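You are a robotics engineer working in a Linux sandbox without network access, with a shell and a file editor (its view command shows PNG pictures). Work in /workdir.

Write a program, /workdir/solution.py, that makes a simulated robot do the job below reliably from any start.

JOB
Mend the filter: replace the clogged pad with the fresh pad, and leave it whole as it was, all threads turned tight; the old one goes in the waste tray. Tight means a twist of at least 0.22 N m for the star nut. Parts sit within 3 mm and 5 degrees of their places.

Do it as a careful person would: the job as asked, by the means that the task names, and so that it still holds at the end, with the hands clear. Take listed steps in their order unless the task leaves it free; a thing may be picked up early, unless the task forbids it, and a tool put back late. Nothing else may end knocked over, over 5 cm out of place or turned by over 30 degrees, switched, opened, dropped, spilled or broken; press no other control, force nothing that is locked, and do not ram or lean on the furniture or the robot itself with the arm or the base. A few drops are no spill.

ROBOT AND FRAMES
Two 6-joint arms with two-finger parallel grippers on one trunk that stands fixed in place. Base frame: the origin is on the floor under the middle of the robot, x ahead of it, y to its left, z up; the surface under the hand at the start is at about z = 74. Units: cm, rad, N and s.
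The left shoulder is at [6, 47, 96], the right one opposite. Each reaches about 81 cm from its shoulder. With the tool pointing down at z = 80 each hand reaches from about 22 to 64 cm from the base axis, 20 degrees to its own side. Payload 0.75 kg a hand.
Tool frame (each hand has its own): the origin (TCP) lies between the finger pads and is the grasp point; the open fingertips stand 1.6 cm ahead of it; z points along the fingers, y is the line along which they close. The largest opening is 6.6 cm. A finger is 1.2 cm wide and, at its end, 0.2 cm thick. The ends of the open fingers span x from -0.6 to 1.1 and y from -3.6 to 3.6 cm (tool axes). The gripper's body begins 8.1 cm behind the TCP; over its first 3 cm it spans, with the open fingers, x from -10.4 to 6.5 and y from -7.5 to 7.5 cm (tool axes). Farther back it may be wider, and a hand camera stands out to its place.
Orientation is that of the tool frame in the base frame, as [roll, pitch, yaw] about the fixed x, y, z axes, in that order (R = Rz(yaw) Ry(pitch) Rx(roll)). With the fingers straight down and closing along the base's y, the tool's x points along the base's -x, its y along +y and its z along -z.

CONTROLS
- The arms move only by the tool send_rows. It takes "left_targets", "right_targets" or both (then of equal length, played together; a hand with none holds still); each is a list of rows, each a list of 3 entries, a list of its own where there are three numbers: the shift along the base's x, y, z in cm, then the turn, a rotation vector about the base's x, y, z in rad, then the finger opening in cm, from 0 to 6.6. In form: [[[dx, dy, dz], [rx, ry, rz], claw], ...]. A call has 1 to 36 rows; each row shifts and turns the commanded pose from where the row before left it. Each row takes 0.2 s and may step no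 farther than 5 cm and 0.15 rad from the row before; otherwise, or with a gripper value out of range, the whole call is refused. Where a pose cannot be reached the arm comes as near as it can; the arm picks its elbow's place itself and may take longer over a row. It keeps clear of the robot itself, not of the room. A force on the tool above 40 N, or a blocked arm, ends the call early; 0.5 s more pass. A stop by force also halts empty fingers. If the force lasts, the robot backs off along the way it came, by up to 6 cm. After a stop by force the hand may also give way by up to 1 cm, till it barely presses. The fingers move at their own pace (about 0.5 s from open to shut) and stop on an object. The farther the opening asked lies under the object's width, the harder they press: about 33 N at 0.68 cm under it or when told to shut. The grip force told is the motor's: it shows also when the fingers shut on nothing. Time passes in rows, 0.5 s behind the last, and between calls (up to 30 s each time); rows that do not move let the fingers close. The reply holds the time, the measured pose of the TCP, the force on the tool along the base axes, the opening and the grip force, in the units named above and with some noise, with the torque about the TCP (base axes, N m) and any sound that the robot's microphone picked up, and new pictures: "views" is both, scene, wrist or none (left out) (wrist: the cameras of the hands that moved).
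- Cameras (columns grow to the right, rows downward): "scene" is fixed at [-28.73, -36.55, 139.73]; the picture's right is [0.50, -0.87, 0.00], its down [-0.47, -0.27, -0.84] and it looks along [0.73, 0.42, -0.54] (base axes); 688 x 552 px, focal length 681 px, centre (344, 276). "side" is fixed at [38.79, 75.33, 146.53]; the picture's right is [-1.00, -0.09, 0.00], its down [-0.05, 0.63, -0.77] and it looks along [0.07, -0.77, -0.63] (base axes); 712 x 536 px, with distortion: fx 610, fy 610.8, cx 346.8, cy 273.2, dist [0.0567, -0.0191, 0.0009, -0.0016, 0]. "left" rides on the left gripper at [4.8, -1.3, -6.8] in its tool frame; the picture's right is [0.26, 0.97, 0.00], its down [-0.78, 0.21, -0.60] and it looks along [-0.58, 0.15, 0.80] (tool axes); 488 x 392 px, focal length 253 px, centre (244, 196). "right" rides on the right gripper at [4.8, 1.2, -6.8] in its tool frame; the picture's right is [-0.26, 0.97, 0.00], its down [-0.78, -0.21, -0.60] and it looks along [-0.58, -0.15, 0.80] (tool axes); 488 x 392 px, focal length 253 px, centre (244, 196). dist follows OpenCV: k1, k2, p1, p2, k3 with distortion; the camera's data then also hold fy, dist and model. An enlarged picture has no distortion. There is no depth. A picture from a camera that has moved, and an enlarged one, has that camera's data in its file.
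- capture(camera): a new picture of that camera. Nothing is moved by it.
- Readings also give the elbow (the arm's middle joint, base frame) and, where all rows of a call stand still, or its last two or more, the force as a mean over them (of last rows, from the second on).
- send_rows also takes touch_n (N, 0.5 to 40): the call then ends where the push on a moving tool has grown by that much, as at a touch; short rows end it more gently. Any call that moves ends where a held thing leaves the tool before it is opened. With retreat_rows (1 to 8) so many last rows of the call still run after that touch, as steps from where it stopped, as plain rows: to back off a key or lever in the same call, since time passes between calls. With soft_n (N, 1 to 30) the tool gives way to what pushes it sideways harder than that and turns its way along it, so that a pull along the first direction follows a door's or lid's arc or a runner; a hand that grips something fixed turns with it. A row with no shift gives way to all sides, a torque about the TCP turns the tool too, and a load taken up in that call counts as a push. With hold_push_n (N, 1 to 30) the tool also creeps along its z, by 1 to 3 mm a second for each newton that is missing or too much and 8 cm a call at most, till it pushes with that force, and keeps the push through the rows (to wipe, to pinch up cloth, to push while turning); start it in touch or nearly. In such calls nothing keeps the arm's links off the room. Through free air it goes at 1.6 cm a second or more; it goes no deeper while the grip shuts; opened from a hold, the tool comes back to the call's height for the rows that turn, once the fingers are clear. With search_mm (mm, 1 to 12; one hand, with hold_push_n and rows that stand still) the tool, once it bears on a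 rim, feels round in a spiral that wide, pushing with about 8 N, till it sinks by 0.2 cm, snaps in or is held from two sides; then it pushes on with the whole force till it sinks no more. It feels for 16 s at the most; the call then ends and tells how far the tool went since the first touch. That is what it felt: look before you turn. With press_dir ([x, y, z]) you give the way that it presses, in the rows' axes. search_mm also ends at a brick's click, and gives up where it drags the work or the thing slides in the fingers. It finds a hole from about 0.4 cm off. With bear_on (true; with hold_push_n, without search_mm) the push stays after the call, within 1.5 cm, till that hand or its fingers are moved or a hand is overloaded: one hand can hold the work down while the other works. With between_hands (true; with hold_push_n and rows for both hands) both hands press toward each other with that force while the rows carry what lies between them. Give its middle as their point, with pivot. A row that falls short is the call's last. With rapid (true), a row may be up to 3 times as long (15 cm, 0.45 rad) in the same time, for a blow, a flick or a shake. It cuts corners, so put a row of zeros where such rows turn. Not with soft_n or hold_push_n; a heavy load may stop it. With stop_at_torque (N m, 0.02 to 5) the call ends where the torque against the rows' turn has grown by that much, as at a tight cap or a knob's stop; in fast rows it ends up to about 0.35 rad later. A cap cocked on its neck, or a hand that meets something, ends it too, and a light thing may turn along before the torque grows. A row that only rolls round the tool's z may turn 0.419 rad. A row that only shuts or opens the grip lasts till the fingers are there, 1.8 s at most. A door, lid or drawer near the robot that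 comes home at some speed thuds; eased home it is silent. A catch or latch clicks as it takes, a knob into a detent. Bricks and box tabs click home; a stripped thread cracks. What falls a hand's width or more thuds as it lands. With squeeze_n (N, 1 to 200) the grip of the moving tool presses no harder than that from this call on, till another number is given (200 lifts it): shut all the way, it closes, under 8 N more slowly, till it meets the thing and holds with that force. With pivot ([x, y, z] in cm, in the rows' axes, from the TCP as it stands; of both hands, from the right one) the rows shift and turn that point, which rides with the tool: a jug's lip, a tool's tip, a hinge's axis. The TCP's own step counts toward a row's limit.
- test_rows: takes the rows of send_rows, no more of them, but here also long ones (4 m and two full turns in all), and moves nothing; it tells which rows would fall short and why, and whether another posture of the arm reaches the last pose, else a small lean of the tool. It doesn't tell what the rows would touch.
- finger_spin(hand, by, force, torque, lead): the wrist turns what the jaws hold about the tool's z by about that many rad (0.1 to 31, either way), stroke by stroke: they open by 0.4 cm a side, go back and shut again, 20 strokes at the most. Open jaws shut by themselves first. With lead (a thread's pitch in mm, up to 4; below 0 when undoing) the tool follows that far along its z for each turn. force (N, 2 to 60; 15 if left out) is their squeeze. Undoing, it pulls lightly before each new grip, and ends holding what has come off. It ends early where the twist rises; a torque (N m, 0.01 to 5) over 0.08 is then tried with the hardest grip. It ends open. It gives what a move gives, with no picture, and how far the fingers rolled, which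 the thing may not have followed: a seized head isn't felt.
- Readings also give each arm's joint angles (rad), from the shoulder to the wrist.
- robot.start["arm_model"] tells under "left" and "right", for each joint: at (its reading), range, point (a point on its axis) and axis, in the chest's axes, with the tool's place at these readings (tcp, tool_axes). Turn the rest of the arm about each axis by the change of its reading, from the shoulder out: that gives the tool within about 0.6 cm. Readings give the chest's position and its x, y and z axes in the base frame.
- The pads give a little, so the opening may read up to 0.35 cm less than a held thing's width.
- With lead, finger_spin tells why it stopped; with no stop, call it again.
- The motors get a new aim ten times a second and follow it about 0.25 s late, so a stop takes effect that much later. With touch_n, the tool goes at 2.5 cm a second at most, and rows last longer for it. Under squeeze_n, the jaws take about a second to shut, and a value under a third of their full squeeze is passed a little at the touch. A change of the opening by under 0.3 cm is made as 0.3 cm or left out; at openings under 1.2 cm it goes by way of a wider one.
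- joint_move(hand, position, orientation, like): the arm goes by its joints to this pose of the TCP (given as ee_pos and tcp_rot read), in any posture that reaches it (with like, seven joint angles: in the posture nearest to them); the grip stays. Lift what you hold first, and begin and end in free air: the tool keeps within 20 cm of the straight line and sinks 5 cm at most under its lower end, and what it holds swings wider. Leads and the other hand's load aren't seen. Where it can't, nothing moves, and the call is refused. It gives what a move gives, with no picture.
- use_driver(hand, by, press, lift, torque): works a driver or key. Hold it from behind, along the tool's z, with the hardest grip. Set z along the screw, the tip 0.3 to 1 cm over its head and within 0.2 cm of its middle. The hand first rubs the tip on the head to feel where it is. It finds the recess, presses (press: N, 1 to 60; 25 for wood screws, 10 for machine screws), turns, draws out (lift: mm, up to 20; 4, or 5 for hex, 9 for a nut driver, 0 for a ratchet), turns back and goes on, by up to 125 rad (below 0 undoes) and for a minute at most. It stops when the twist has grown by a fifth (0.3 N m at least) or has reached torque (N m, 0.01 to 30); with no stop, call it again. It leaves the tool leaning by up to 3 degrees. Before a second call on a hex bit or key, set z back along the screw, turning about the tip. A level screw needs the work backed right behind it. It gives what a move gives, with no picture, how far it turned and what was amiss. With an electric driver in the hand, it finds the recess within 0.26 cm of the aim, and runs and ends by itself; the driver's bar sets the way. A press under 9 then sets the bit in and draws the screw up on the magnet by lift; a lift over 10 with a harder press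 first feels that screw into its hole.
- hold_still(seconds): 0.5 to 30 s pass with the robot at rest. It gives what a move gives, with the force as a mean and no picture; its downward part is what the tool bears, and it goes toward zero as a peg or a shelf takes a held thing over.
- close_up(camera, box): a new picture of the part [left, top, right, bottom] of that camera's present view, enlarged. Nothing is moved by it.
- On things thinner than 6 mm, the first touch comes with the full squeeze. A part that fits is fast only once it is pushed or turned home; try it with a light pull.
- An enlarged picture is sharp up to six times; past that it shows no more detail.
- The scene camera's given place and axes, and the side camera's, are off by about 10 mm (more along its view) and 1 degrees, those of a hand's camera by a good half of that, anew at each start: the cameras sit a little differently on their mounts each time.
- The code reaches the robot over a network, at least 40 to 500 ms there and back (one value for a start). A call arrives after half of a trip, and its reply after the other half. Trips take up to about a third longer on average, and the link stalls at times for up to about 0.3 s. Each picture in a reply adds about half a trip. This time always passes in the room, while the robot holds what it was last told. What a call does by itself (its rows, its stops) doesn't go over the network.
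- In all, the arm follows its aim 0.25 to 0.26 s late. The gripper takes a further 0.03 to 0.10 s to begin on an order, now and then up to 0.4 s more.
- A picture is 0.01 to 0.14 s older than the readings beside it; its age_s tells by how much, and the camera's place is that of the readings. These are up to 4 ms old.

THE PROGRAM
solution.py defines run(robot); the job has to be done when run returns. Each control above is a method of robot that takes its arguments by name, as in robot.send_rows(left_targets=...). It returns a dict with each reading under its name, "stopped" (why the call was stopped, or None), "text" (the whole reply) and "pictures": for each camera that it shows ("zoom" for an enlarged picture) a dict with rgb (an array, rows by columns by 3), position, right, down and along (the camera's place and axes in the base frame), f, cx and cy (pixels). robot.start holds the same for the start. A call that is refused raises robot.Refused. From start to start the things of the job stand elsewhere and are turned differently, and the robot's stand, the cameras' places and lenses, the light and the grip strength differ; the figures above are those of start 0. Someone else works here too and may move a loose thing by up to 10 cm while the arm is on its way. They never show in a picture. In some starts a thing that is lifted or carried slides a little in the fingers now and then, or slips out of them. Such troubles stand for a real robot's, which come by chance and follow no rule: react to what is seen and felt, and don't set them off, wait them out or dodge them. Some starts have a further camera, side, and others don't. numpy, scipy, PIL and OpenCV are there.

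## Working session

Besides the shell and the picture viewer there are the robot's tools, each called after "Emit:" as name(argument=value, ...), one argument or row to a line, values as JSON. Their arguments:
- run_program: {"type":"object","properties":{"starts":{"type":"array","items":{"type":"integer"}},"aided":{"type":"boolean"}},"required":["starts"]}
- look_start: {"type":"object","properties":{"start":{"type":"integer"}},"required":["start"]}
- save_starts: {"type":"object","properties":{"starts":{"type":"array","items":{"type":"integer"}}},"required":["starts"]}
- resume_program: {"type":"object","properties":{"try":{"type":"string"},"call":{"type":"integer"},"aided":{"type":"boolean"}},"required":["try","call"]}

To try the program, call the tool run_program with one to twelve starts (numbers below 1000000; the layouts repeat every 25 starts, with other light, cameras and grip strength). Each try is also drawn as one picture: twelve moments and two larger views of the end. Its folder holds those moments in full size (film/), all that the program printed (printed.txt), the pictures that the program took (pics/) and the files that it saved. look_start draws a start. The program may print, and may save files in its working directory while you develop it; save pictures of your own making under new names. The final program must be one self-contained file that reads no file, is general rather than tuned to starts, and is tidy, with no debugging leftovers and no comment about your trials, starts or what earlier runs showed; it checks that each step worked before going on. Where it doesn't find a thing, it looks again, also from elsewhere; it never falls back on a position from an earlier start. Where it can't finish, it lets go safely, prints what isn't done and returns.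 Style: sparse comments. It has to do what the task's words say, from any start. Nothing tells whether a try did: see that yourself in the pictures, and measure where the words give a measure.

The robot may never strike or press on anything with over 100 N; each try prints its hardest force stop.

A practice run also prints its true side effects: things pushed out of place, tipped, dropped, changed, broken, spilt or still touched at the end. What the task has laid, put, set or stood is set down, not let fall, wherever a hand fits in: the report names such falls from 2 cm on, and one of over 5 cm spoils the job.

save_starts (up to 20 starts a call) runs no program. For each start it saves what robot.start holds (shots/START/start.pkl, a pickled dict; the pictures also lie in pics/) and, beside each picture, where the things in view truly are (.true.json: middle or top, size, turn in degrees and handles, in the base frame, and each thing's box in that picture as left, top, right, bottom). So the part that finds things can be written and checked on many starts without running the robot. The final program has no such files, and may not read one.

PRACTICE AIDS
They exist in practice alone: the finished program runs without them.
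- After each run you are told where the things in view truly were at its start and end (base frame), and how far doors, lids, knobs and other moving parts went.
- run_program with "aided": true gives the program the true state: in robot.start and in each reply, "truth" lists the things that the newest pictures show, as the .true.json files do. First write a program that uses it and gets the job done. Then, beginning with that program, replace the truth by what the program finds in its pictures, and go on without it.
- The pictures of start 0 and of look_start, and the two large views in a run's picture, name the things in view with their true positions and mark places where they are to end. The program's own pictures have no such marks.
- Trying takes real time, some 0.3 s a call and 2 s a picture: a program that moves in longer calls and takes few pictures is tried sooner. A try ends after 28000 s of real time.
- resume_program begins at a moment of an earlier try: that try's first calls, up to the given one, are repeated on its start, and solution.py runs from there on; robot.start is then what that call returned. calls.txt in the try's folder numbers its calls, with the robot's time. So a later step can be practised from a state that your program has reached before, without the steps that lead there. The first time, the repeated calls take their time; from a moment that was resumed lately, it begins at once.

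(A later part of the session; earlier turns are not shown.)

```bash
cd /workdir && ls && cat build.sh && cat solution.py && cat devjob.py && wc -l p*.py
```

```text
__pycache__
build.sh
cal1.pkl
cal1.py
cal2.py
crop.py
dev.py
devjob.py
exp.py
fing.py
fr.py
fr2.py
fr3.py
kin.py
lg.py
lib0.py
main.py
mock.py
mont.py
orth.py
ov.py
p1_geo.py
p2_vis.py
p3_arm.py
p4_parts.py
p5_job.py
pics
rect.py
runs
shots
solution.py
start0
summ.py
t1.py
t2.py
t3.py
t4.py
truth.py
vis.py
cd /workdir; cat p[0-9]_*.py > main.py
import sys; sys.path.insert(0,'/workdir')
from devjob import *
def run(robot): go(robot,Dev)
import main
from main import *
from dev import *
import traceback,sys
STATE={}
_fit=main.fit
def logged_fit(view,shape,guess,spread,trials=120):
    f=_fit(view,shape,guess,spread,trials);robot=STATE['robot'];fr=sys._getframe(1);names=[];part=None
    while fr and len(names)<2:
        n=fr.f_code.co_name
        if n=='fit':part=fr.f_locals['self']
        elif n[0]!='<' and n not in('w','best_fit'):names.append(n)
        fr=fr.f_back
    tag=names[0]+' '+(part.name if part else '-')
    d=step_between(guess,f.pose);ok=part is None or part.matches(view,f.pose)
    robot.fits.append((tag,max(i for i,l in enumerate(robot.log) if l[0]=='capture' and l[1]['camera']!='scene'),view.camera,view.tool,np.packbits(view.clear),shape,guess,f.pose,f.quality))
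    print('  fit#%d c%d %s q%.2f s%.0f v%.2f'%(len(robot.fits),len(robot.log),tag,f.quality,f.support,f.share),(d[:3]/DEG).round(1),d[3:].round(2),'' if ok else 'TINT')
    return f
class Dev(Job):
    def recover(s):
        print('   !! c%d'%len(s.robot.log),[r['stopped'] for n,k,r in s.robot.log if n=='send_rows'][-1],[l for n,k,r in s.robot.log[-3:] for l in r['text'].split('\n') if 'ound' in l or 'reach' in l])
        for x in s.robot.capture(camera='scene').get('truth',[]):
            if 'centre' in x and 'leaf' not in x['name']:print('      ',x['name'],x['centre'],x['yaw'],x['tilt'])
        Job.recover(s)
def traced(cls):
    for n in ('pick','lift','put','thread','unscrew','screw_down','calibrate','slide_filter','find','sight_studs','recover','discard','inspect','tighten'):
        if not hasattr(cls,n):continue
        def w(s,*a,_f=getattr(cls,n),_n=n,**k):
            print(_n,'c%d'%len(s.robot.log),*[getattr(x,'name',getattr(x,'hand',x[:3,3].round(1) if isinstance(x,np.ndarray) and x.ndim==2 else '')) for x in a])
            return _f(s,*a,**k)
        setattr(cls,n,w)
traced(Dev)
def go(robot,cls,fn='work'):
    import io,contextlib
    robot=Proxy(robot);robot.fits=[];out=io.StringIO();STATE['robot']=robot;main.fit=logged_fit
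    try:
        with contextlib.redirect_stdout(out):
            try: getattr(cls(robot),fn)()
            except Exception: print(traceback.format_exc()[-900:])
    finally:
        open('trace.txt','w').write(out.getvalue())
        print(' | '.join(l.replace('Trying again: the ','')[:60] for l in out.getvalue().split('\n') if l[:1].isupper() or 'Error' in l or 'Trouble:' in l)[-330:])
        robot.dump();pickle.dump(robot.fits,open('fits.pkl','wb'))
  106 p1_geo.py
  230 p2_vis.py
  259 p3_arm.py
  112 p4_parts.py
  585 p5_job.py
 1292 total
```

```bash
cd /workdir && cat p1_geo.py p2_vis.py
```

```text
"""Replace the clogged pad of a plate filter.

The hand cameras find every part by fitting its edges; each arm calibrates itself on what it sees.
Lengths are in cm, poses are 4x4 matrices, and a part's origin is the middle of its underside.
"""
from dataclasses import dataclass, field

import cv2
import numpy as np
from scipy.optimize import least_squares
from scipy.spatial.transform import Rotation

TABLE = 74.0
OPEN = 6.6
TIP = 1.6
UP = np.array([0.0, 0.0, 1.0])
DEG = np.pi / 180


class Mishap(Exception):
    """A move that went wrong and can be tried again."""


class Trouble(Exception):
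    """A step that could not be done."""


# ---------------------------------------------------------------- geometry

def turn(v):
    return cv2.Rodrigues(np.array(v, float))[0]


def turn_vector(R):
    return Rotation.from_matrix(R).as_rotvec()


def pose(R=np.eye(3), p=(0, 0, 0)):
    T = np.eye(4)
    T[:3, :3], T[:3, 3] = R, p
    return T


def shift(x=0.0, y=0.0, z=0.0):
    return pose(p=(x, y, z))


def spin(x=0.0, y=0.0, z=0.0):
    return pose(turn((x, y, z)))


def upright(x, y, yaw, z=TABLE):
    return shift(x, y, z) @ spin(z=yaw)


def inv(T):
    return pose(T[:3, :3].T, -T[:3, :3].T @ T[:3, 3])


def apply(T, points):
    return np.asarray(points, float) @ T[:3, :3].T + T[:3, 3]


def nudge(T, step):
    """T turned by step[:3] and shifted by step[3:], in its own axes."""
    return T @ pose(turn(step[:3]), step[3:])


def step_between(A, B):
    D = inv(A) @ B
    return np.r_[turn_vector(D[:3, :3]), D[:3, 3]]


def yaw_of(T):
    return np.arctan2(T[1, 0], T[0, 0])


def tilt_of(T):
    return np.arccos(np.clip(T[2, 2], -1, 1))


def levelled(T, height=0.0):
    """T set upright about the point at this height on its axis."""
    x, y, z = apply(T, (0, 0, height))
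    return upright(x, y, yaw_of(T), z - height)


def wrap(angle, period=2 * np.pi):
    return (angle + period / 2) % period - period / 2


def heading(yaw):
    return np.array([np.cos(yaw), np.sin(yaw)])


def norm(v):
    return np.linalg.norm(v, axis=-1)


def apart(A, B):
    return norm(A[:2, 3] - B[:2, 3])


DOWN = spin(x=np.pi)
REVERSED = spin(z=np.pi)


# ---------------------------------------------------------------- shapes

def box(length, width, low, high, x=0.0, y=0.0):
    return np.array([[x - length / 2, y - width / 2, low], [x + length / 2, y + width / 2, high]])


def corners(b):
    return np.array([[x, y, z] for x in b[:, 0] for y in b[:, 1] for z in b[:, 2]])


def line(a, b, step=0.5):
    a, b = np.array(a, float), np.array(b, float)
    n = max(int(norm(b - a) / step), 1)
    return np.c_[a + np.outer((np.arange(n) + 0.5) / n, b - a), np.tile((b - a) / norm(b - a), (n, 1))]


def loop(points, step=0.5):
    return np.vstack([line(a, b, step) for a, b in zip(points, np.roll(points, -1, 0))])


def rectangle(length, width, z):
    return loop(np.array([[1, 1, 1], [-1, 1, 1], [-1, -1, 1], [1, -1, 1]]) * [length / 2, width / 2, z])


def box_edges(b):
    c = corners(b)
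    return np.vstack([line(c[i], c[i + k]) for k in (1, 2, 4) for i in range(8) if not i & k])


def ring(x, z, radius, n=16):
    c, s = heading(np.arange(n) * 2 * np.pi / n)
    return np.c_[x + radius * c, radius * s, z + 0 * c, -s, c, 0 * c]


def lathe(profile, x=0.0, n=24):
    """Points on an upright body of (height, radius, depth of six lobes) rings."""
    angles = np.arange(n) * 2 * np.pi / n
    return np.vstack([np.c_[(heading(angles) * (radius + lobes * np.cos(6 * angles))).T + (x, 0), [z] * n]
                      for z, radius, lobes in profile])


def silhouette(points, eye):
    rays = points - eye
    along, *across = np.linalg.svd(rays.mean(0)[None])[2]
    flat = rays @ np.transpose(across) / (rays @ along)[:, None]
    return loop(points[cv2.convexHull(flat.astype(np.float32) * 1000, returnPoints=False)[:, 0]], 0.3)


@dataclass
class Shape:
    """Edge points with their directions, boxes that hide them, and convex bodies that show as outlines."""
    edges: list
    solids: list = field(default_factory=list)
    bodies: list = field(default_factory=list)

    def seen_from(self, eye):
        edges = self.edges + [silhouette(body, eye) for body in self.bodies]
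        edges = np.vstack(edges)
        points = edges[:, :3]
        rays = eye - points + 1e-9
        free = np.ones(len(points), bool)
        for b in self.solids:
            t0, t1 = (b[0] + 0.02 - points) / rays, (b[1] - 0.02 - points) / rays
            enter, leave = np.minimum(t0, t1).max(1), np.maximum(t0, t1).min(1)
            free &= ~((enter < leave) & (leave > 0) & (enter < 1))
        return points[free], edges[free, 3:]


# ---------------------------------------------------------------- pictures

class View:
    """A picture, the pose of its camera and a mask of the pixels that show the room."""

    def __init__(self, picture, camera=None):
        self.rgb = picture['rgb']
        self.f, self.centre = picture['f'], np.array([picture['cx'], picture['cy']]) - 0.5
        axes = np.array([picture['right'], picture['down'], picture['along']]).T
        self.camera = pose(Rotation.from_matrix(axes).as_matrix(), picture['position']) if camera is None else camera
        self.log = cv2.GaussianBlur(np.log(self.rgb.astype(np.float32) + 20), (0, 0), 0.7)
        self.clear = np.zeros(self.rgb.shape[:2], np.uint8)
        self.clear[2:-2, 2:-2] = 1

    def pixels(self, points):
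        p = apply(inv(self.camera), points)
        return self.f * p[..., :2] / np.maximum(p[..., 2:], 0.3) + self.centre

    def on_plane(self, pixel, z):
        ray = self.camera[:3, :3] @ np.r_[(pixel - self.centre) / self.f, 1]
        return self.camera[:3, 3] + ray * (z - self.camera[2, 3]) / min(ray[2], -1e-3)

    def cover(self, points, margin=3):
        hull = cv2.convexHull(np.clip(self.pixels(points), -2e4, 2e4).astype(np.int32))
        cv2.fillConvexPoly(self.clear, hull, 0)
        cv2.polylines(self.clear, [hull], True, 0, 2 * margin)

    def sample(self, image, pixels):
        flat = pixels.astype(np.float32).reshape(len(pixels), -1, 2)
        return cv2.remap(image, flat, None, cv2.INTER_LINEAR).reshape(*pixels.shape[:-1], -1)

    def shows(self, pixels):
        return self.sample(self.clear, pixels)[..., 0] > 0

    def tint(self, points):
        """Brightness, red over green and blue over green at these points, against the picture's white."""
        pixels = self.pixels(points)
        if self.shows(pixels).sum() < 3:
            return None
        greys = self.log[::4, ::4].reshape(-1, 3)
        greys = greys[np.ptp(greys, axis=1) < max(0.28, np.percentile(np.ptp(greys, axis=1), 40))]
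        greys = greys[np.argsort(greys.sum(1))]
        white = np.median(greys[len(greys) * 11 // 20:len(greys) * 9 // 10], 0)
        r, g, b = np.median(self.sample(self.log, pixels)[self.shows(pixels)], 0) - white
        return np.array([(r + g + b) / 3, r - g, b - g])


@dataclass
class Fit:
    """Of the edges, a share lies in view; quality is how well those match, support grows with their length."""
    pose: np.ndarray = None
    share: float = 0.0
    quality: float = 0.0
    support: float = 0.0
    information: np.ndarray = None


def edge_peaks(view, shape, T, spread):
    """Edges in the picture across each visible model edge, and how a step of T moves the model edge."""
    points, along = shape.seen_from(apply(inv(T), view.camera[:3, 3]))
    pixels = view.pixels(apply(T, points))
    keep = view.shows(pixels)
    if keep.sum() < 12:
        return None
    points, along, pixels = points[keep], along[keep], pixels[keep]
    tangent = view.pixels(apply(T, points + 0.01 * along)) - pixels
    tangent /= norm(tangent)[:, None] + 1e-12
    normal = tangent[:, ::-1] * (1, -1)
    J = np.stack([((view.pixels(apply(nudge(T, s), points)) - pixels) * normal).sum(1) / 1e-4
                  for s in np.eye(6) * 1e-4], 1)
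    reach = int(np.clip(3 * norm(J * spread).max(), 4, 70))
    offsets = np.arange(-reach - 0.5, reach + 0.6, 0.5)
    across = pixels[:, None] + offsets[None, :, None] * normal[:, None]
    profile = np.mean([view.sample(view.log, across + k * tangent[:, None]) for k in (-2, 0, 2)], 0)
    slope = norm(profile[:, 2:] - profile[:, :-2]) * view.shows(across[:, 1:-1])
    before, here, after = slope[:, :-2], slope[:, 1:-1], slope[:, 2:]
    strength = (here > before) * (here >= after) * (before * after > 0) * here ** 2 / (here ** 2 + 0.06 ** 2)
    place = offsets[2:-2] + 0.25 * (before - after) / np.minimum(before - 2 * here + after, -1e-6)
    best = np.argsort(-strength, 1)[:, :8]
    weight = 1 / np.exp(-(norm(pixels[:, None] - pixels) / 4) ** 2).sum(1)
    return J, np.take_along_axis(place, best, 1), np.take_along_axis(strength, best, 1), weight, keep.mean()


def settle_edges(peaks, steps, widths, home, spread):
    """Pulls each trial step onto the nearest edges; returns the best, its quality and its information."""
    J, place, strength, weight, _ = peaks
    prior = np.diag(1 / spread ** 2)
    for width in widths:
        miss = place[None] - (steps @ J.T)[..., None]
        pull = strength / (1 + (miss / width) ** 2) ** 2
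        nearest = pull.argmax(2)[..., None]
        miss, pull = (np.take_along_axis(a, nearest, 2)[..., 0] for a in (miss, pull))
        weighted = J.T * (pull * weight)[:, None] * (0.8 / width ** 2)
        information = weighted @ J
        gradient = weighted @ miss[..., None] + ((home - steps) @ prior)[..., None]
        steps = steps + np.linalg.solve(information + prior, gradient)[..., 0]
    best = np.argmax(0.4 * pull @ weight - 0.5 * (((steps - home) / spread) ** 2).sum(1))
    return steps[best], pull[best] @ weight / weight.sum(), information[best]


def fit(view, shape, guess, spread, trials=120):
    """The pose near guess whose edges match the picture; spread is (degrees x3, cm x3) in the part's axes."""
    spread = np.array(spread, float) * [DEG, DEG, DEG, 1, 1, 1]
    rng = np.random.default_rng(0)
    T = guess
    for scale, count, widths in ((1, trials, (8, 6, 4, 3, 2, 2, 1.5)), (0.3, trials // 3, (3, 2, 2, 1.5, 1.5)),
                                 (0, 1, (1.5, 1.2, 1.2, 1.2))):
        peaks = edge_peaks(view, shape, T, spread * scale)
        if peaks is None:
            return Fit(guess)
        steps = rng.normal(size=(count, 6)) * spread * scale
        steps[0] = 0
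        step, quality, information = settle_edges(peaks, steps, widths, step_between(T, guess), spread)
        T = nudge(T, step)
    weight, share = peaks[3:]
    return Fit(T, share, quality, weight.sum() * (quality - 0.3), information)


def rectangles(view, length, width, z, centre, span, count=25):
    """Level rectangles of this size at height z that the picture's edges suggest, best first."""
    cell = max(0.25, span / 300)
    n, along, across = int(span / cell), round(length / cell / 2), round(width / cell / 2)
    lens = np.array([[view.f, 0, view.centre[0]], [0, view.f, view.centre[1]], [0, 0, 1]])
    peaks = []
    for yaw in np.arange(0, 180, 4) * DEG:
        origin = upright(*centre, yaw, z) @ shift(-span / 2, -span / 2)
        H = lens @ (inv(view.camera) @ origin)[:3, [0, 1, 3]] * [cell, cell, 1]
        flat, clear = (cv2.warpPerspective(image, H, (n, n), flags=cv2.WARP_INVERSE_MAP | cv2.INTER_LINEAR)
                       for image in (view.log, view.clear))
        clear = cv2.erode(clear, np.ones((3, 3)))
        gx, gy = (cv2.transform(cv2.Sobel(flat, -1, k, 1 - k) ** 2, np.ones((1, 3))) for k in (1, 0))
        lean = (gy - gx) / (gx + gy + 0.05) * clear
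        long, short = (cv2.dilate(cv2.blur(sign * lean + 0.25 * (clear == 0), size), np.ones((2, 2)))
                       for sign, size in ((1, (2 * along - 1, 1)), (-1, (1, 2 * across - 1))))
        sides = np.array([np.roll(long, k * across, 0) for k in (-1, 1)]
                         + [np.roll(short, k * along, 1) for k in (-1, 1)])
        score = (sides[:2].mean(0) + sides.mean(0) + sides.min(0)) / 3
        for row, column in np.argwhere((score == cv2.dilate(score, np.ones((9, 9)))) & (score > 0.3)):
            if along < min(row, column) and max(row, column) < n - along:
                peaks.append((score[row, column], origin @ shift((column - 0.5) * cell, (row - 0.5) * cell)))
    kept = []
    for score, T in sorted(peaks, key=lambda peak: -peak[0])[:1500]:
        if all(norm(T[:2, 3] - K[:2, 3]) > 1.2 or abs(wrap(yaw_of(T) - yaw_of(K), np.pi)) > 0.25 for _, K in kept):
            kept.append((score, T))
            if len(kept) == count:
                break
    return [T for _, T in kept]


def red_spots(view, z, width):
    """Middles, at height z, of the red patches that are about this wide there."""
    r, g, b = cv2.split(cv2.GaussianBlur(view.rgb.astype(np.float32), (0, 0), 0.8) + 2)
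    red = (r > 1.7 * g) & (r > 1.7 * b) & (r > 45) & (g < 1.5 * b + 8) & (b < 1.3 * g + 6)
    spots = []
    for outline in cv2.findContours(red.astype(np.uint8), cv2.RETR_EXTERNAL, cv2.CHAIN_APPROX_NONE)[0]:
        middle, radius = cv2.minEnclosingCircle(outline)
        point = view.on_plane(np.array(middle), z)
        if 0.65 < 2 * radius * apply(inv(view.camera), point)[2] / view.f / width < 1.6:
            spots.append(point)
    return spots
```

```bash
cd /workdir && cat p3_arm.py p4_parts.py
```

```text
# ---------------------------------------------------------------- arms

JOINTS = [0, 1, 3, 4, 5, 6]
FRICTION = np.array([4.5, 12.0, 8.0, 2.5, 2.0, 5.0]) / 1000
SAG = np.array([0.0, -17.0, -12.0, 0.0, 2.0, 0.0]) / 1000
REACH = 60.2
CRUISE = TABLE + 16.0
FINGER_X = 0.3
FINGER = ((0.5, 1.65, 0.0, 0.25), (1.9, -3.0, 0.15, 2.4), (2.3, -4.5, 0.2, 3.0), (2.3, -6.0, 0.2, 3.0))
FINGER_CORNER = (0.8, 0.0, 1.5)


class Arm:
    """One arm. Poses are true ones: the joint readings corrected by the calibrated offsets."""

    def __init__(self, robot, hand):
        self.robot, self.hand = robot, hand
        model, chest = robot.start['arm_model'][hand], np.array(robot.start['chest position'])
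        self.home, self.limits = np.array(model['at'])[JOINTS], np.array(model['range'])[JOINTS]
        self.points = np.array(model['point'])[JOINTS] + chest
        self.axes = np.array(model['axis'])[JOINTS]
        self.axes /= norm(self.axes)[:, None]
        self.rest = pose(Rotation.from_matrix(np.array(model['tool_axes']).T).as_matrix(), model['tcp'] + chest)
        self.shoulder = self.points[1]
        self.wrist = apply(inv(self.rest), self.points[4])
        self.offsets, self.mount_error = np.zeros(6), np.zeros(6)
        self.sightings, self.finger_marks, self.calibrated = [], [], False
        self.claw, self.load, self.held = OPEN, None, None
        self.take(robot.start)
        self.mount = inv(self.read) @ View(robot.start['pictures'][hand]).camera
        self.reset_command()

    def forward(self, q, jacobian=False):
        T, axes, points = np.eye(4), [], []
        for axis, point, angle in zip(self.axes, self.points, q - self.home):
            axes.append(T[:3, :3] @ axis)
            points.append(apply(T, point))
            R = turn(axis * angle)
            T = T @ pose(R, point - R @ point)
        T = T @ self.rest
        if not jacobian:
            return T
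        return T, np.hstack([np.cross(axes, T[:3, 3] - points), axes]).T

    def inverse(self, goal, q):
        for _ in range(60):
            T, J = self.forward(q, True)
            miss = np.r_[goal[:3, 3] - T[:3, 3], turn_vector(goal[:3, :3] @ T[:3, :3].T)]
            if np.abs(miss).max() < 1e-4:
                break
            dq = np.linalg.solve(J.T @ J + 1e-4 * np.eye(6), J.T @ miss)
            q = q + dq * min(1, 0.3 / np.abs(dq).max())
            q[2] = max(q[2], 0.24)
        return q

    def take(self, reply):
        self.reply = reply
        self.read = pose(Rotation.from_euler('xyz', reply[self.hand + '_tcp_rot']).as_matrix(),
                         reply[self.hand + '_ee_pos'])
        self.q = self.inverse(self.read, np.array(reply[self.hand + '_joint angles'])[JOINTS])
        self.gap = reply[self.hand + '_finger_gap']

    @property
    def tool(self):
        return self.forward(self.q + self.offsets)

    def stretch(self, T):
        return norm(apply(T, self.wrist) - self.shoulder)

    def leaned(self, T, reach=REACH, pivot=None):
        """T leaned about its TCP, or a pivot, by as little as brings it within reach."""
        axis = np.cross(T[:3, 3] - self.shoulder, UP)
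        about = pose(p=T[:3, 3] if pivot is None else pivot)
        for angle in np.arange(0, 45, 0.5) * DEG:
            leaning = about @ spin(*axis / norm(axis) * angle) @ inv(about) @ T
            if self.stretch(leaning) <= reach:
                break
        return leaning

    def bearing(self, T):
        """The direction from T back to the shoulder."""
        x, y = self.shoulder[:2] - T[:2, 3]
        return np.arctan2(y, x)

    def twist(self, T):
        """About the wrist's angle at T, clockwise from above."""
        return wrap(self.bearing(T) - yaw_of(T))

    def over(self, point, twist=0.0):
        T = pose(p=point)
        return T @ spin(z=self.bearing(T) - twist) @ DOWN

    # -- motion

    def reset_command(self):
        """Gives the arm a known command, as rows are relative and a stop changes it. For free air only."""
        self.command, self.goal = self.forward(self.q + SAG), None
        self.slack, self.bias = np.zeros(6), SAG
        self.take(self.robot.joint_move(hand=self.hand, position=self.command[:3, 3].tolist(),
                                        orientation=Rotation.from_matrix(self.command[:3, :3]).as_euler('xyz').tolist(),
                                        like=self.reply[self.hand + '_joint angles']))

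    def send(self, rows, **options):
        """Plays (command pose, claw) rows; returns whether they all ran."""
        self.goal = None
        for first in range(0, len(rows), 36):
            targets = []
            for T, claw in rows[first:first + 36]:
                rotation = turn_vector(T[:3, :3] @ self.command[:3, :3].T)
                targets.append([(T[:3, 3] - self.command[:3, 3]).tolist(), rotation.tolist(), float(claw)])
                self.command, self.claw = T, claw
            self.take(self.robot.send_rows(**{self.hand + '_targets': targets}, **options))
            halted = self.reply['stopped'] or 'out of reach' in self.reply['text']
            if halted:
                self.command, self.slack = self.read, np.zeros(6)
            if self.load and not self.holds(self.load):
                raise Mishap(f'the {self.load.name} slipped out of the fingers')
            if halted:
                return False
        return True

    def rows_to(self, goals, speed, claw):
        """Rows along straight lines through goals, with each joint's friction added in its direction of travel."""
        rows, q, T, last = [], self.q + self.offsets, self.tool, self.command
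        for goal in goals:
            change = goal[:3, 3] - T[:3, 3]
            tilt = np.cross(T[:3, 2], goal[:3, 2])
            tilt *= np.arcsin(min(norm(tilt), 1)) / max(norm(tilt), 1e-9)
            roll = turn_vector((turn(tilt) @ T[:3, :3]).T @ goal[:3, :3])[2]
            wanted = self.twist(goal) - self.twist(T) + wrap(self.bearing(T) - self.bearing(goal))
            roll = wanted + wrap(roll - wanted)
            n = int(max(norm(change) / speed, (abs(roll) + norm(tilt)) / 0.12)) + 1
            for t in np.arange(1, n + 1) / n:
                between = pose(turn(tilt * t) @ T[:3, :3] @ turn(UP * roll * t), T[:3, 3] + change * t)
                before, q = q, self.inverse(self.leaned(between, REACH + 0.25), q)
                self.slack = np.clip(self.slack + (q - before) / 0.001, -1, 1)
                aim = self.forward(q - self.offsets + self.bias + FRICTION * self.slack)
                jump = step_between(last, aim)
                parts = int(max(norm(jump[:3]) / 0.145, norm(jump[3:]) / 4.8)) + 1
                rows += [(nudge(last, jump * k / parts), claw) for k in range(1, parts + 1)]
                last = aim
            rows += rows[-1:] * 2
            T = goal
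        return rows

    def move(self, *goals, speed=3.0, claw=None):
        if not self.send(self.rows_to(goals, speed, self.claw if claw is None else claw)):
            raise Mishap(f'the {self.hand} arm was stopped')
        self.goal = goals[-1]

    def travel(self, goal, claw=None):
        """Goes to goal, over everything on the table unless it is straight above or below."""
        step = step_between(self.tool, goal)
        if apart(self.tool, goal) < 0.6 and norm(step[:3]) < 0.1:
            return self.move(goal, speed=2.0, claw=claw)
        raised = [shift(z=CRUISE - T[2, 3]) @ T for T in (self.tool, goal)]
        self.move(*[R for R, T in zip(raised, (self.tool, goal)) if T[2, 3] < CRUISE], goal, claw=claw)

    def rise(self, height, speed=2.0):
        self.move(shift(z=height) @ self.tool, speed=speed)

    def miss(self, goal):
        return goal[:3, 3] - self.tool[:3, 3], norm(step_between(self.tool, goal)[:3])

    def settle(self, goal, sideways, below, above, tries):
        """Corrects a pose in free air until the readings agree with it; its height may be off by below or above."""
        for _ in range(tries):
            error, angle = self.miss(goal)
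            height_ok = -above < error[2] < below
            if norm(error[:2]) < sideways and height_ok and angle < 8 * DEG * sideways:
                break
            if self.goal is not None:
                lag = self.inverse(self.goal, self.q + self.offsets) - self.q - self.offsets
                self.bias = np.clip(self.bias + 0.6 * np.clip(lag, -0.02, 0.02), SAG - 0.04, SAG + 0.04)
            self.move(shift(z=-np.clip(error[2] + 0.04, -above / 2, below)) @ goal if height_ok else goal)

    def holds(self, part):
        return self.claw == 0 and self.gap > part.size[1] - 0.8

    def fingers(self, claw):
        self.send([(self.command, claw)] * 2)

    def relax(self):
        """Takes the strain off a hand that something holds in place."""
        self.slack = np.zeros(6)
        self.send([(self.forward(self.q + self.bias), self.claw)])

    def roll(self, angle, rise=0.0, step=0.4, **options):
        n = int(abs(angle) / step) + 1
        return self.send([(shift(z=rise * k / n) @ self.command @ spin(z=angle * k / n), self.claw)
                          for k in range(1, n + 1)], **options)

    # -- camera

    def camera_at(self, q, offsets, mount_error):
        return self.forward(q + offsets) @ nudge(self.mount, mount_error)

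    def look(self, window=None):
        if window is None:
            picture = self.robot.capture(camera=self.hand)['pictures'][self.hand]
        else:
            picture = self.robot.close_up(camera=self.hand, box=window)['pictures']['zoom']
        view = View(picture)
        view.q = self.inverse(view.camera @ inv(self.mount), self.q)
        view.camera = self.camera_at(view.q, self.offsets, self.mount_error)
        view.tool = self.forward(view.q + self.offsets)
        for side in (-1, 1):
            for pair in zip(FINGER, FINGER[1:]):
                view.cover(apply(view.tool, [(FINGER_X + k * half, side * (self.gap / 2 + y), z)
                                             for half, z, *ys in pair for y in ys for k in (-1, 1)]))
        return view

    def mark_fingers(self):
        """Notes where the open fingertips' corners appear."""
        view = self.look([114, 60, 374, 268])
        grey = view.log.mean(2)
        for side in (-1, 1):
            corner = np.array(FINGER_CORNER) + (0, side * self.gap / 2, 0)
            expected = view.pixels(apply(view.tool, corner))
            low = np.maximum(expected - 70, 0).astype(int)
            patch = grey[low[1]:low[1] + 140, low[0]:low[0] + 140]
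            dark, bright = np.percentile(patch, (4, 70))
            count, labels, stats, _ = cv2.connectedComponentsWithStats((patch < (dark + bright) / 2).astype(np.uint8))
            if bright - dark < 0.6 or count < 2:
                continue
            pixels = np.argwhere(labels == 1 + stats[1:, 4].argmax())[:, ::-1] + low
            outward = view.pixels(apply(view.tool, corner + (0.6, -side * 0.3, 0.6))) - expected
            found = pixels[np.argsort(pixels @ outward)[-3:]].mean(0)
            if norm(found - expected) < 60:
                self.finger_marks.append((corner, (found - view.centre) / view.f))

    def calibrate(self, landmark):
        """Solves joint offsets, camera mount and the pose of the upright landmark from its sightings."""
        x = np.r_[self.offsets, self.mount_error, 0.0, landmark[:2, 3], yaw_of(landmark)]
        spread = np.r_[np.array([1, 1, 1.2, 2, 1.5, 5, 0.5, 0.5, 0.5]) * DEG, 0.4, 0.4, 0.4, 0.15]

        def residuals(x):
            out = [x[:13] / spread / 2]
            for q, seen, root in self.sightings:
                there = self.camera_at(q, x[:6], x[6:12]) @ seen
                out.append(root @ step_between(there, upright(*x[13:], TABLE + x[12])) / 2)
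            for corner, ray in self.finger_marks:
                p = apply(inv(nudge(self.mount, x[6:12])), corner)
                out.append((p[:2] / p[2] - ray) / 0.006)
            return np.concatenate(out)

        for loss in ('soft_l1', 'cauchy'):
            x = least_squares(residuals, x, loss=loss, x_scale='jac', max_nfev=12).x
        self.offsets, self.mount_error = x[:6], x[6:12]
        misfits = norm(residuals(x)[13:13 + 6 * len(self.sightings)].reshape(-1, 6))
        return upright(*x[13:], TABLE + x[12]), misfits

    def note(self, view, found):
        floor = np.diag(np.array([0.15 * DEG] * 3 + [0.04] * 3) ** 2)
        covariance = np.linalg.inv(found.information + np.eye(6) * 1e-2) + floor
        root = np.linalg.cholesky(np.linalg.inv(covariance)).T
        self.sightings.append((view.q, inv(view.camera) @ found.pose, root))


# ---------------------------------------------------------------- parts

LENGTH = 12.4
STUDS, STUD_TOP = (-4.8, 4.8), 11.5
NUT_SEAT, THREAD, PITCH = 9.5, 0.8, 0.125
PEDESTAL = box(LENGTH, 5.0, 1.0, 3.5)
KNOB = ((0.8, 1.58, 0), (0.97, 1.72, 0.07), (2.02, 1.72, 0.07), (2.2, 1.58, 0))
BARB = ((2.0, 0.42, 0), (3.45, 0.42, 0), (3.6, 0.35, 0))
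STEEL, GREY, BLACK = (-1.1, 1.0, 0, 0), (-0.9, -0.05, -0.03, 0.03), (-2.0, -0.6, -0.02, 0.02)
RED, GREEN, BLUE = (-1.6, 0, 0.8, -0.05), (-1.3, 0, -0.55, -0.37), (-1.3, 0, -0.38, 0.5)
YELLOW, PURPLE = (-1.1, 0.1, 0.15, -0.95), (-1.5, -0.2, 0.33, 0.2)
STAND = box(30, 200, 0, TABLE + 9.6, x=3.5)


@dataclass(eq=False)
class Part:
    """Its tint is the least and most brightness, red over green and blue over green."""
    name: str
    size: tuple
    tint: tuple
    shape: Shape
    seat: np.ndarray = None
    pose: np.ndarray = None

    @property
    def solid(self):
        return box(*self.size[:2], 0, self.size[2])

    @property
    def round(self):
        return self.size[0] == self.size[1]

    def matches(self, view, T):
        """Whether the picture allows the part's colour at T."""
        if self.round:
            points = ring(0, self.size[2], 1.0)[:, :3]
        else:
            points = np.array([(x, y, 1) for x in (-0.46, -0.34, 0.34, 0.46) for y in (-0.3, -0.17, 0.17, 0.3)]) * self.size
        tint = view.tint(apply(T, points)) if self.tint else None
        if tint is None:
            return True
        low, high, *colour = self.tint
        return low < tint[0] < high and norm(tint[1:] - colour) < 0.12 + 0.5 * norm(colour)

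    def fit(self, view, guess, spread, trials=120):
        """The best fit near guess; it has no quality if the colour is wrong."""
        if self.round:
            spread = (spread[0], spread[0], 7, spread[3], spread[3], spread[5])
        found = max((fit(view, self.shape, guess @ spin(z=phase * DEG), spread, trials)
                     for phase in ((0, 20, -20) if self.round else (0,))), key=lambda f: f.quality)
        return found if self.matches(view, found.pose) else Fit(guess, found.share)

    def turns(self):
        """The turns that leave it looking the same."""
        count = 6 if self.round else 2
        return [spin(z=2 * np.pi * k / count) for k in range(count)]

    def turned_like(self, T, model):
        return min((T @ R for R in self.turns()), key=lambda P: abs(wrap(yaw_of(P) - yaw_of(model))))

    def grips(self):
        """(awkwardness, tool pose in the part's frame) of each way to hold it."""
        if self.round:
            return [(0, shift(z=2.5) @ DOWN)]
        tips = DOWN @ shift(-FINGER_X, 0, -TIP)
        return [(0.15 * offset + abs(lean), shift(offset, 0, 0.2 * self.size[2] + 0.5 * abs(lean)) @ spin(y=lean) @ tips)
                for offset in (1.8, 3.6) for lean in (0, 0.15, 0.3, 0.45, -0.15)]


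def plate(name, width, thickness, height, tint, window=False, barb=False):
    solid = box(LENGTH, width, 0, thickness)
    shape = Shape([box_edges(solid)] + [ring(x, thickness, 0.53, 12) for x in STUDS], [solid])
    if window:
        shape.edges.append(rectangle(7.4, 4.0, thickness))
    if barb:
        shape.bodies.append(lathe(BARB, n=12))
    return Part(name, (LENGTH, width, thickness), tint, shape, shift(z=height))


def star_nut(x):
    shape = Shape([ring(0, 2.2, 0.44, 20)], bodies=[lathe(KNOB, n=36)])
    return Part('star nut', (3.6, 3.6, 2.2), RED, shape, shift(x, 0, NUT_SEAT))


def waste_tray():
    rims = [line(np.multiply(a, (side, side, 1)), np.multiply(b, (side, side, 1)))
            for side in (-1, 1) for wall in (0, 0.3)
            for a, b in (((-8, 5.5 - wall, 2.8), (8, 5.5 - wall, 2.8)), ((9 - wall, -4.5, 2.8), (9 - wall, 4.5, 2.8)))]
    return Part('waste tray', (18, 11, 2.8), GREY, Shape(rims))


def stud_shape(low, solids):
    return Shape([ring(x, STUD_TOP, 0.32, 16) for x in STUDS], solids,
                 [lathe(((low, 0.4, 0), (STUD_TOP - 0.08, 0.4, 0)), x, 16) for x in STUDS])


def filter_shape(stack):
    """The foot with these parts on it."""
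    solids = [box(20, 12, 0, 1.0), PEDESTAL] + [apply(part.seat, part.solid) for part in stack if not part.round]
    shape = stud_shape(solids[-1][1, 2], solids)
    shape.edges += [box_edges(solid) for solid in solids]
    for nut in (part for part in stack if part.round):
        shape.edges.append(ring(nut.seat[0, 3], NUT_SEAT + 2.2, 0.44))
        solids.append(apply(nut.seat, box(3.2, 3.2, 0.5, 2.19)))
    return shape


def distance_to(points, T, solid):
    local = apply(inv(T), points)
    return norm(local - np.clip(local, *solid)).min()
```

```bash
cd /workdir && sed -n 1,300p p5_job.py
```

```text
# ---------------------------------------------------------------- the job

HAND = np.array([(x, y, -8.1) for x in np.linspace(-10.4, 6.5, 7) for y in np.linspace(-7.5, 7.5, 6)]
                + [(x, y, -5.9) for x in (4, 5.7) for y in (-2, 0, 2)]
                + [(FINGER_X + k * (0.5 + 0.3 * t), side * (3.55 + 0.47 * t), TIP - t)
                   for t in (0, 1.5, 3, 4.5, 6) for k in (-1, 1) for side in (-1, 1)])
WORKSPACE = (57.0, 60.0)
EASY_REACH = 58.5
SWING = 2.7
LEAD = PITCH * SWING / np.pi
NUT_CLAW = 5.2
GOOD_FIT, FAIR_FIT = 0.63, 0.45


class Job:
    def __init__(self, robot):
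        self.robot = robot
        self.arms = [Arm(robot, 'left'), Arm(robot, 'right')]
        self.clogged = plate('clogged pad', 5.8, 0.9, 3.5, PURPLE)
        self.fresh = plate('fresh pad', 5.8, 0.9, 3.5, GREEN, window=True)
        plates = [plate('collector plate', 5.0, 1.4, 4.4, BLACK),
                  plate('feed plate', 5.8, 1.4, 5.8, BLUE),
                  plate('coarse pad', 5.0, 0.9, 7.2, YELLOW, window=True),
                  plate('head plate', 5.8, 1.4, 8.1, STEEL, barb=True)]
        self.nuts = [star_nut(x) for x in STUDS]
        self.wanted = [self.fresh, *plates, *self.nuts]
        self.foot, self.tray = Part('filter', (20, 12, 1.0), None, None), waste_tray()
        self.things = [self.foot, self.tray, self.clogged, *self.wanted]
        self.restack([self.clogged, *plates, *self.nuts])
        self.main, self.slid, self.discarded = None, None, False
        self.lost, self.tight = [self.foot, self.fresh, self.tray], []

    def restack(self, stack):
        self.stack = sorted(stack, key=lambda part: (part.seat[2, 3], part.seat[0, 3]))
        self.foot.shape = filter_shape(self.stack)

    def unstack(self, part):
        self.restack([other for other in self.stack if other is not part])

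    def lose(self, part):
        """Marks a part as to be looked for, and returns the mishap to raise."""
        self.lost += [other for other in [self.foot] * (part in self.stack) + [part] if other not in self.lost]
        self.unstack(part)
        return Mishap(f'the {part.name} is not where it should be')

    # -- seeing

    def rest(self, part, T):
        part.pose = levelled(T, STUD_TOP if part is self.foot else part.size[2]) if tilt_of(T) < 3 * DEG else T

    def sight(self, view, part, spread):
        """Refines a resting part's pose from a picture."""
        found = part.fit(view, part.pose, spread)
        if found.quality < FAIR_FIT:
            found = part.fit(view, part.pose, np.multiply(spread, 2.5), 400)
            if found.quality < FAIR_FIT + 0.1:
                raise self.lose(part)
        self.rest(part, found.pose)

    def sight_load(self, arm):
        """Measures how the load sits in the fingers; returns the picture with the load masked."""
        part, view = arm.load, arm.look()
        found = part.fit(view, view.tool @ arm.held, (1.5, 3, 1.5, 0.25, 0.1, 0.2))
        if found.quality < GOOD_FIT:
            wide = part.fit(view, view.tool @ arm.held, (6, 15, 3, 1.0, 0.15, 0.6), 600)
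            found = wide if wide.quality > found.quality + 0.03 else found
        if found.quality < FAIR_FIT - 0.1:
            raise Mishap(f'the {part.name} does not sit in the fingers as it should')
        arm.held = inv(view.tool) @ found.pose
        view.cover(apply(found.pose, corners(part.solid)))
        return view

    def look_at(self, arm, point, height, twist=0.0):
        self.use(arm)
        goal = arm.over(point + UP * height, twist) @ shift(0.36 * (height + 6.8) - 4.8)
        try:
            arm.travel(arm.leaned(goal, EASY_REACH, point), claw=OPEN)
        except Mishap:
            if arm.reply['stopped']:
                raise
            arm.reset_command()
        return arm.look()

    def guesses(self, view, part, centre, span, level=TABLE):
        """Poses at which a picture may show the part, the likeliest first."""
        if part.round:
            others = [nut.pose for nut in self.nuts if nut is not part and nut not in self.stack + self.lost]
            found = [upright(x, y, 0, level) for x, y, _ in red_spots(view, level + 1.6, 3.6)]
            found = [T for T in found if all(apart(T, other) > 2.5 for other in others)]
        else:
            found = [shift(z=-part.size[2]) @ T for T in rectangles(view, *part.size[:2], level + part.size[2], centre, span)]
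            found = [T for T in found if part.matches(view, T)]
        if part is self.foot:
            spots = red_spots(view, TABLE + NUT_SEAT + 1.6, 3.6)
            found[:0] = [upright(*(a + b)[:2] / 2, np.arctan2(*(a - b)[1::-1]))
                         for k, a in enumerate(spots) for b in spots[:k] if 8.3 < norm(a - b) < 11]
        return [T for T in found if 12 < T[0, 3] < 70 and abs(T[1, 3]) < 65]

    def best_fit(self, view, part, guesses, spread, trials=200):
        fits = [part.fit(view, T if part.pose is None else part.turned_like(T, part.pose), spread, trials) for T in guesses]
        return max((f for f in fits if f.quality > FAIR_FIT + 0.05 and f.share > 0.45), key=lambda f: f.support, default=Fit())

    def spot(self, arm, part, place, again=True):
        """Looks for a part on and around a place; returns whether it is there."""
        view = self.look_at(arm, apply(place, (0, 0, 7 if part is self.foot else 0)), 17)
        spread = (1.5, 1.5, 3, 0.5, 0.5, 0.3) if arm.calibrated else (3, 3, 5, 0.8, 0.8, 1)
        found = self.best_fit(view, part, [place], spread)
        if found.quality < GOOD_FIT or part in self.lost or not arm.calibrated:
            guesses = [place] + self.guesses(view, part, place[:2, 3], 52)[:6]
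            found = self.best_fit(view, part, guesses, spread)
            if found.pose is None and part.seat is not None:
                found = self.best_fit(view, part, [shift(z=0.7) @ T for T in guesses], (8, 6, 5, 0.7, 0.7, 0.7), 600)
        if found.pose is None:
            return False
        self.rest(part, found.pose)
        if again and apart(place, found.pose) > 4:
            return self.spot(arm, part, part.pose, False)
        if not arm.calibrated and part is not self.tray and not part.round:
            return self.calibrate(arm, part)
        return True

    def spot_on_filter(self, part):
        """Looks for a part that was lost over the studs; returns whether it lies on the filter."""
        foot = self.foot.pose
        view = self.look_at(self.main, apply(foot, (0, 0, STUD_TOP - 2)), 13)
        guesses = [foot @ part.seat, foot @ shift(part.seat[0, 3], 0, STUD_TOP - part.round)]
        if part.round:
            guesses += [T for T in self.guesses(view, part, None, None, foot[2, 3] + NUT_SEAT) if apart(T, foot) < 7
                        and all(apart(T, foot @ nut.seat) > 2 for nut in self.nuts if nut in self.stack)]
        else:
            guesses += [foot @ shift(z=STUD_TOP - 0.8) @ spin(y=tilt * DEG) for tilt in (-9, 9)]
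        found = self.best_fit(view, part, guesses, (3, 3, 3, 0.4, 0.4, 0.5), 400)
        if found.pose is None:
            return False
        self.rest(part, found.pose)
        off = (inv(foot @ part.seat) @ part.pose)[:3, 3]
        if norm(off[:2]) < 0.6 and off[2] < (THREAD + 0.5 if part.round else 0.4) and tilt_of(part.pose) < 6 * DEG:
            self.restack(self.stack + [part])
        return True

    def likely_places(self, part):
        if part.pose is not None:
            yield upright(*part.pose[:2, 3], yaw_of(part.pose))
            self.use(None)
        yield from self.guesses(View(self.robot.capture(camera='scene')['pictures']['scene']), part, (42, 0), 110)[:2]
        middle = -12 if part.pose is None else part.pose[1, 3]
        for y in sorted((-52, -36, -20, -6, 6, 20, 36, 52), key=lambda y: abs(y - middle)):
            view = self.look_at(self.nearest(shift(y=y)), np.array([40, y, TABLE]), 30, -np.sign(y) * 0.6)
            yield from self.guesses(view, part, (40, y), 80)[:2]

    def find(self, part):
        if part.seat is not None and part.pose is not None and apart(part.pose, self.foot.pose) < 9:
            if self.main and self.spot_on_filter(part):
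                return
        if not any(self.spot(self.nearest(place), part, place) for place in self.likely_places(part)):
            raise Trouble(f'the {part.name} is nowhere to be seen')

    def locate(self, arm, part):
        """Takes a fresh look at a part, with the arm that is to handle it."""
        if part in self.stack:
            self.locate(arm, self.foot)
            part.pose = self.foot.pose @ part.seat
        elif not self.spot(arm, part, part.pose):
            raise self.lose(part)

    def calibrate(self, arm, part):
        """Calibrates an arm on six views of a part; returns whether they agree."""
        arm.sightings, arm.finger_marks, misfits = [], [], []
        top = STUD_TOP if part is self.foot else part.size[2]
        for twist, height in ((0, 17), (1.5, 18), (-1.5, 18), (-0.6, 11), (0.7, 11), (2.6, 12)):
            view = self.look_at(arm, apply(part.pose, (0, 0, top - 2)), height, twist)
            spread = (2, 2, 3, 0.8, 0.8, 0.6) if len(arm.sightings) < 3 else (1, 1, 1, 0.4, 0.4, 0.3)
            found = part.fit(view, part.pose, spread, 400)
            if not arm.finger_marks:
                arm.mark_fingers()
            if found.quality > FAIR_FIT:
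                arm.note(view, found)
                part.pose, misfits = arm.calibrate(part.pose)
        print('   cal', arm.offsets / DEG, arm.mount_error, misfits, len(arm.finger_marks))  #DBG
        arm.calibrated = np.sum(np.less(misfits, 4)) >= 4
        if not arm.calibrated:
            arm.offsets, arm.mount_error = np.zeros(6), np.zeros(6)
        return arm.calibrated

    def sight_studs(self):
        """Measures the studs from where the hand holds a plate over them, and checks the topmost plate."""
        arm = self.main
        self.use(arm)
        tool = min((self.foot.pose @ R @ shift(1.5, 0, STUD_TOP + 3.5) @ DOWN for R in self.foot.turns()),
                   key=lambda T: abs(arm.twist(T)))
        arm.travel(arm.leaned(tool, EASY_REACH + 1), claw=OPEN)
        view = arm.look()
        self.sight(view, self.foot, (0.5, 0.5, 2, 0.4, 0.4, 0.2))
        if not any(part.round for part in self.stack):
            studs = stud_shape(NUT_SEAT, self.foot.shape.solids)
            self.rest(self.foot, fit(view, studs, self.foot.pose, (0.2, 0.2, 0.7, 0.1, 0.1, 0.08)).pose)
            for part in self.stack[-1:]:
                part.pose = self.foot.pose @ part.seat
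                self.sight(view, part, (1, 1, 1, 0.15, 0.15, 0.3))
                if abs(part.pose[2, 3] - self.foot.pose[2, 3] - part.seat[2, 3]) > 0.4:
                    raise self.lose(part)

    # -- planning

    def nearest(self, T):
        return min(self.arms, key=lambda arm: norm(arm.shoulder - T[:3, 3]))

    def nut_stretch(self, arm):
        return max(arm.stretch(self.foot.pose @ nut.seat @ shift(z=4.5) @ DOWN) for nut in self.nuts)

    def obstacles(self, *ignored):
        found = [(np.eye(4), STAND)]
        if not any(thing is self.foot or thing in self.stack for thing in ignored):
            found.append((self.foot.pose, box(LENGTH + 1, 5.8, 0, 12.0)))
        return found + [(thing.pose, thing.solid) for thing in self.things
                        if thing not in self.stack and thing not in ignored]

    def strain(self, arm, tool, obstacles):
        """How unwelcome a tool pose is for its reach, wrist angle and room."""
        points = apply(tool, HAND)
        room = min(distance_to(points, T, solid) for T, solid in obstacles)
        return (2 * max(arm.stretch(tool) - EASY_REACH, 0) ** 2 + 4 * max(2.0 - room, 0) ** 2
                + 0.2 * abs(arm.twist(tool)) + 100 * (abs(arm.twist(tool)) > SWING))

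    def strains(self, arm, part, T, obstacles):
        """The strain of each grip (rows) and turn (columns) on the part at T."""
        return np.array([[awkward + self.strain(arm, T @ R @ grip, obstacles) for R in part.turns()]
                         for awkward, grip in part.grips()])

    def taking(self, arm, part):
        return self.strains(arm, part, part.pose, self.obstacles(part))

    def giving(self, arm, part, place, into):
        return self.strains(arm, part, place, self.obstacles(into, *[part] * (part not in self.stack)))

    def best_grip(self, arm, part, place, into):
        """(strain, grip, end pose) of the easiest way for this arm to take the part to a place."""
        here, there = self.taking(arm, part), self.giving(arm, part, place, into)
        total = here.min(1) + there.min(1)
        k = total.argmin()
        first, last = (part.turns()[strains[k].argmin()] for strains in (here, there))
        return total[k], first @ part.grips()[k][1], place @ last @ inv(first)

    def free_spot(self, part, legs):
        """(strain, place) of the handiest place on the bare table for these (arm, strain of each grip) legs."""
        obstacles, arms = self.obstacles(*[part] * (part not in self.stack)), [arm for arm, _ in legs]
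        outline = np.vstack([rectangle(part.size[0], part.size[1] + 2, 0)[::2, :3], (0, 0, 0)])
        spots = []
        for x, y in np.mgrid[24:55:2, -58:59:2].reshape(2, -1).T:
            stretch = {arm: arm.stretch(shift(x, y, TABLE + 2) @ DOWN) for arm in self.arms}
            if max(stretch[arm] for arm in arms) > EASY_REACH + 12:
                continue
            cost = 0.1 * apart(shift(x, y), self.foot.pose)
            cost += 0.3 * sum(max(s - 55 if arm in arms else 70 - s, 0) for arm, s in stretch.items())
            for yaw in np.arange(0, np.pi, np.pi / (1 if part.round else 2 if len(arms) == 1 else 6)):
                T = upright(x, y, yaw)
                points = apply(T, outline)
                room = min(distance_to(points, P, solid) for P, solid in obstacles)
                if room > 1.5 and (np.abs(points[:, :2]) < WORKSPACE).all():
                    spots.append((cost + 0.6 * max(3 - room, 0), T))
        if not spots:
            raise Trouble(f'there is no room for the {part.name}')
        best = (np.inf,)
        for cost, T in sorted(spots, key=lambda spot: spot[0])[:400]:
            if cost + sum(np.min(other_end) for _, other_end in legs) > best[0]:
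                break
            strain = sum((other_end + self.strains(arm, part, T, obstacles).min(1)).min() for arm, other_end in legs)
            best = min(best, (cost + strain, strain, T), key=lambda spot: spot[0])
        return best[1:]

    # -- handling

    def use(self, arm):
        """Sends the other arm out of the way."""
        for other in self.arms:
            rest = other.over((28, 0.9 * other.shoulder[1], CRUISE + 8))
            if other is not arm and apart(other.tool, rest) > 3:
                other.travel(rest)

    def reach_round(self, arm, part, grip, depth):
        """Lowers the open fingers round a part, after a last look from depth above."""
        arm.travel(arm.leaned(shift(z=depth + 0.3) @ part.pose @ grip), claw=NUT_CLAW if part.round else OPEN)
        before = part.pose
        self.sight(arm.look(), part, (0.7, 0.7, 1.5, 0.25, 0.25, 0.15))
        if part.round:
            grip = spin(z=yaw_of(before) - yaw_of(part.pose)) @ grip
        goal = arm.leaned(part.pose @ grip)
        arm.settle(shift(z=depth) @ goal, 0.15, 0.45, 0.8, 4)
        arm.move(goal, speed=0.6)
        if arm.miss(goal)[0][2] < -0.6:
            raise Mishap(f'the fingers did not get round the {part.name}')
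        arm.settle(goal, 0.35, 0.3, 0.18, 2)

    def grasp(self, arm, part):
        arm.fingers(0)
        if not -0.5 < arm.gap - part.size[1] < 0.2:
            raise Mishap(f'the fingers did not close on the {part.name}')
        arm.load, arm.held = part, inv(arm.tool) @ part.pose
```

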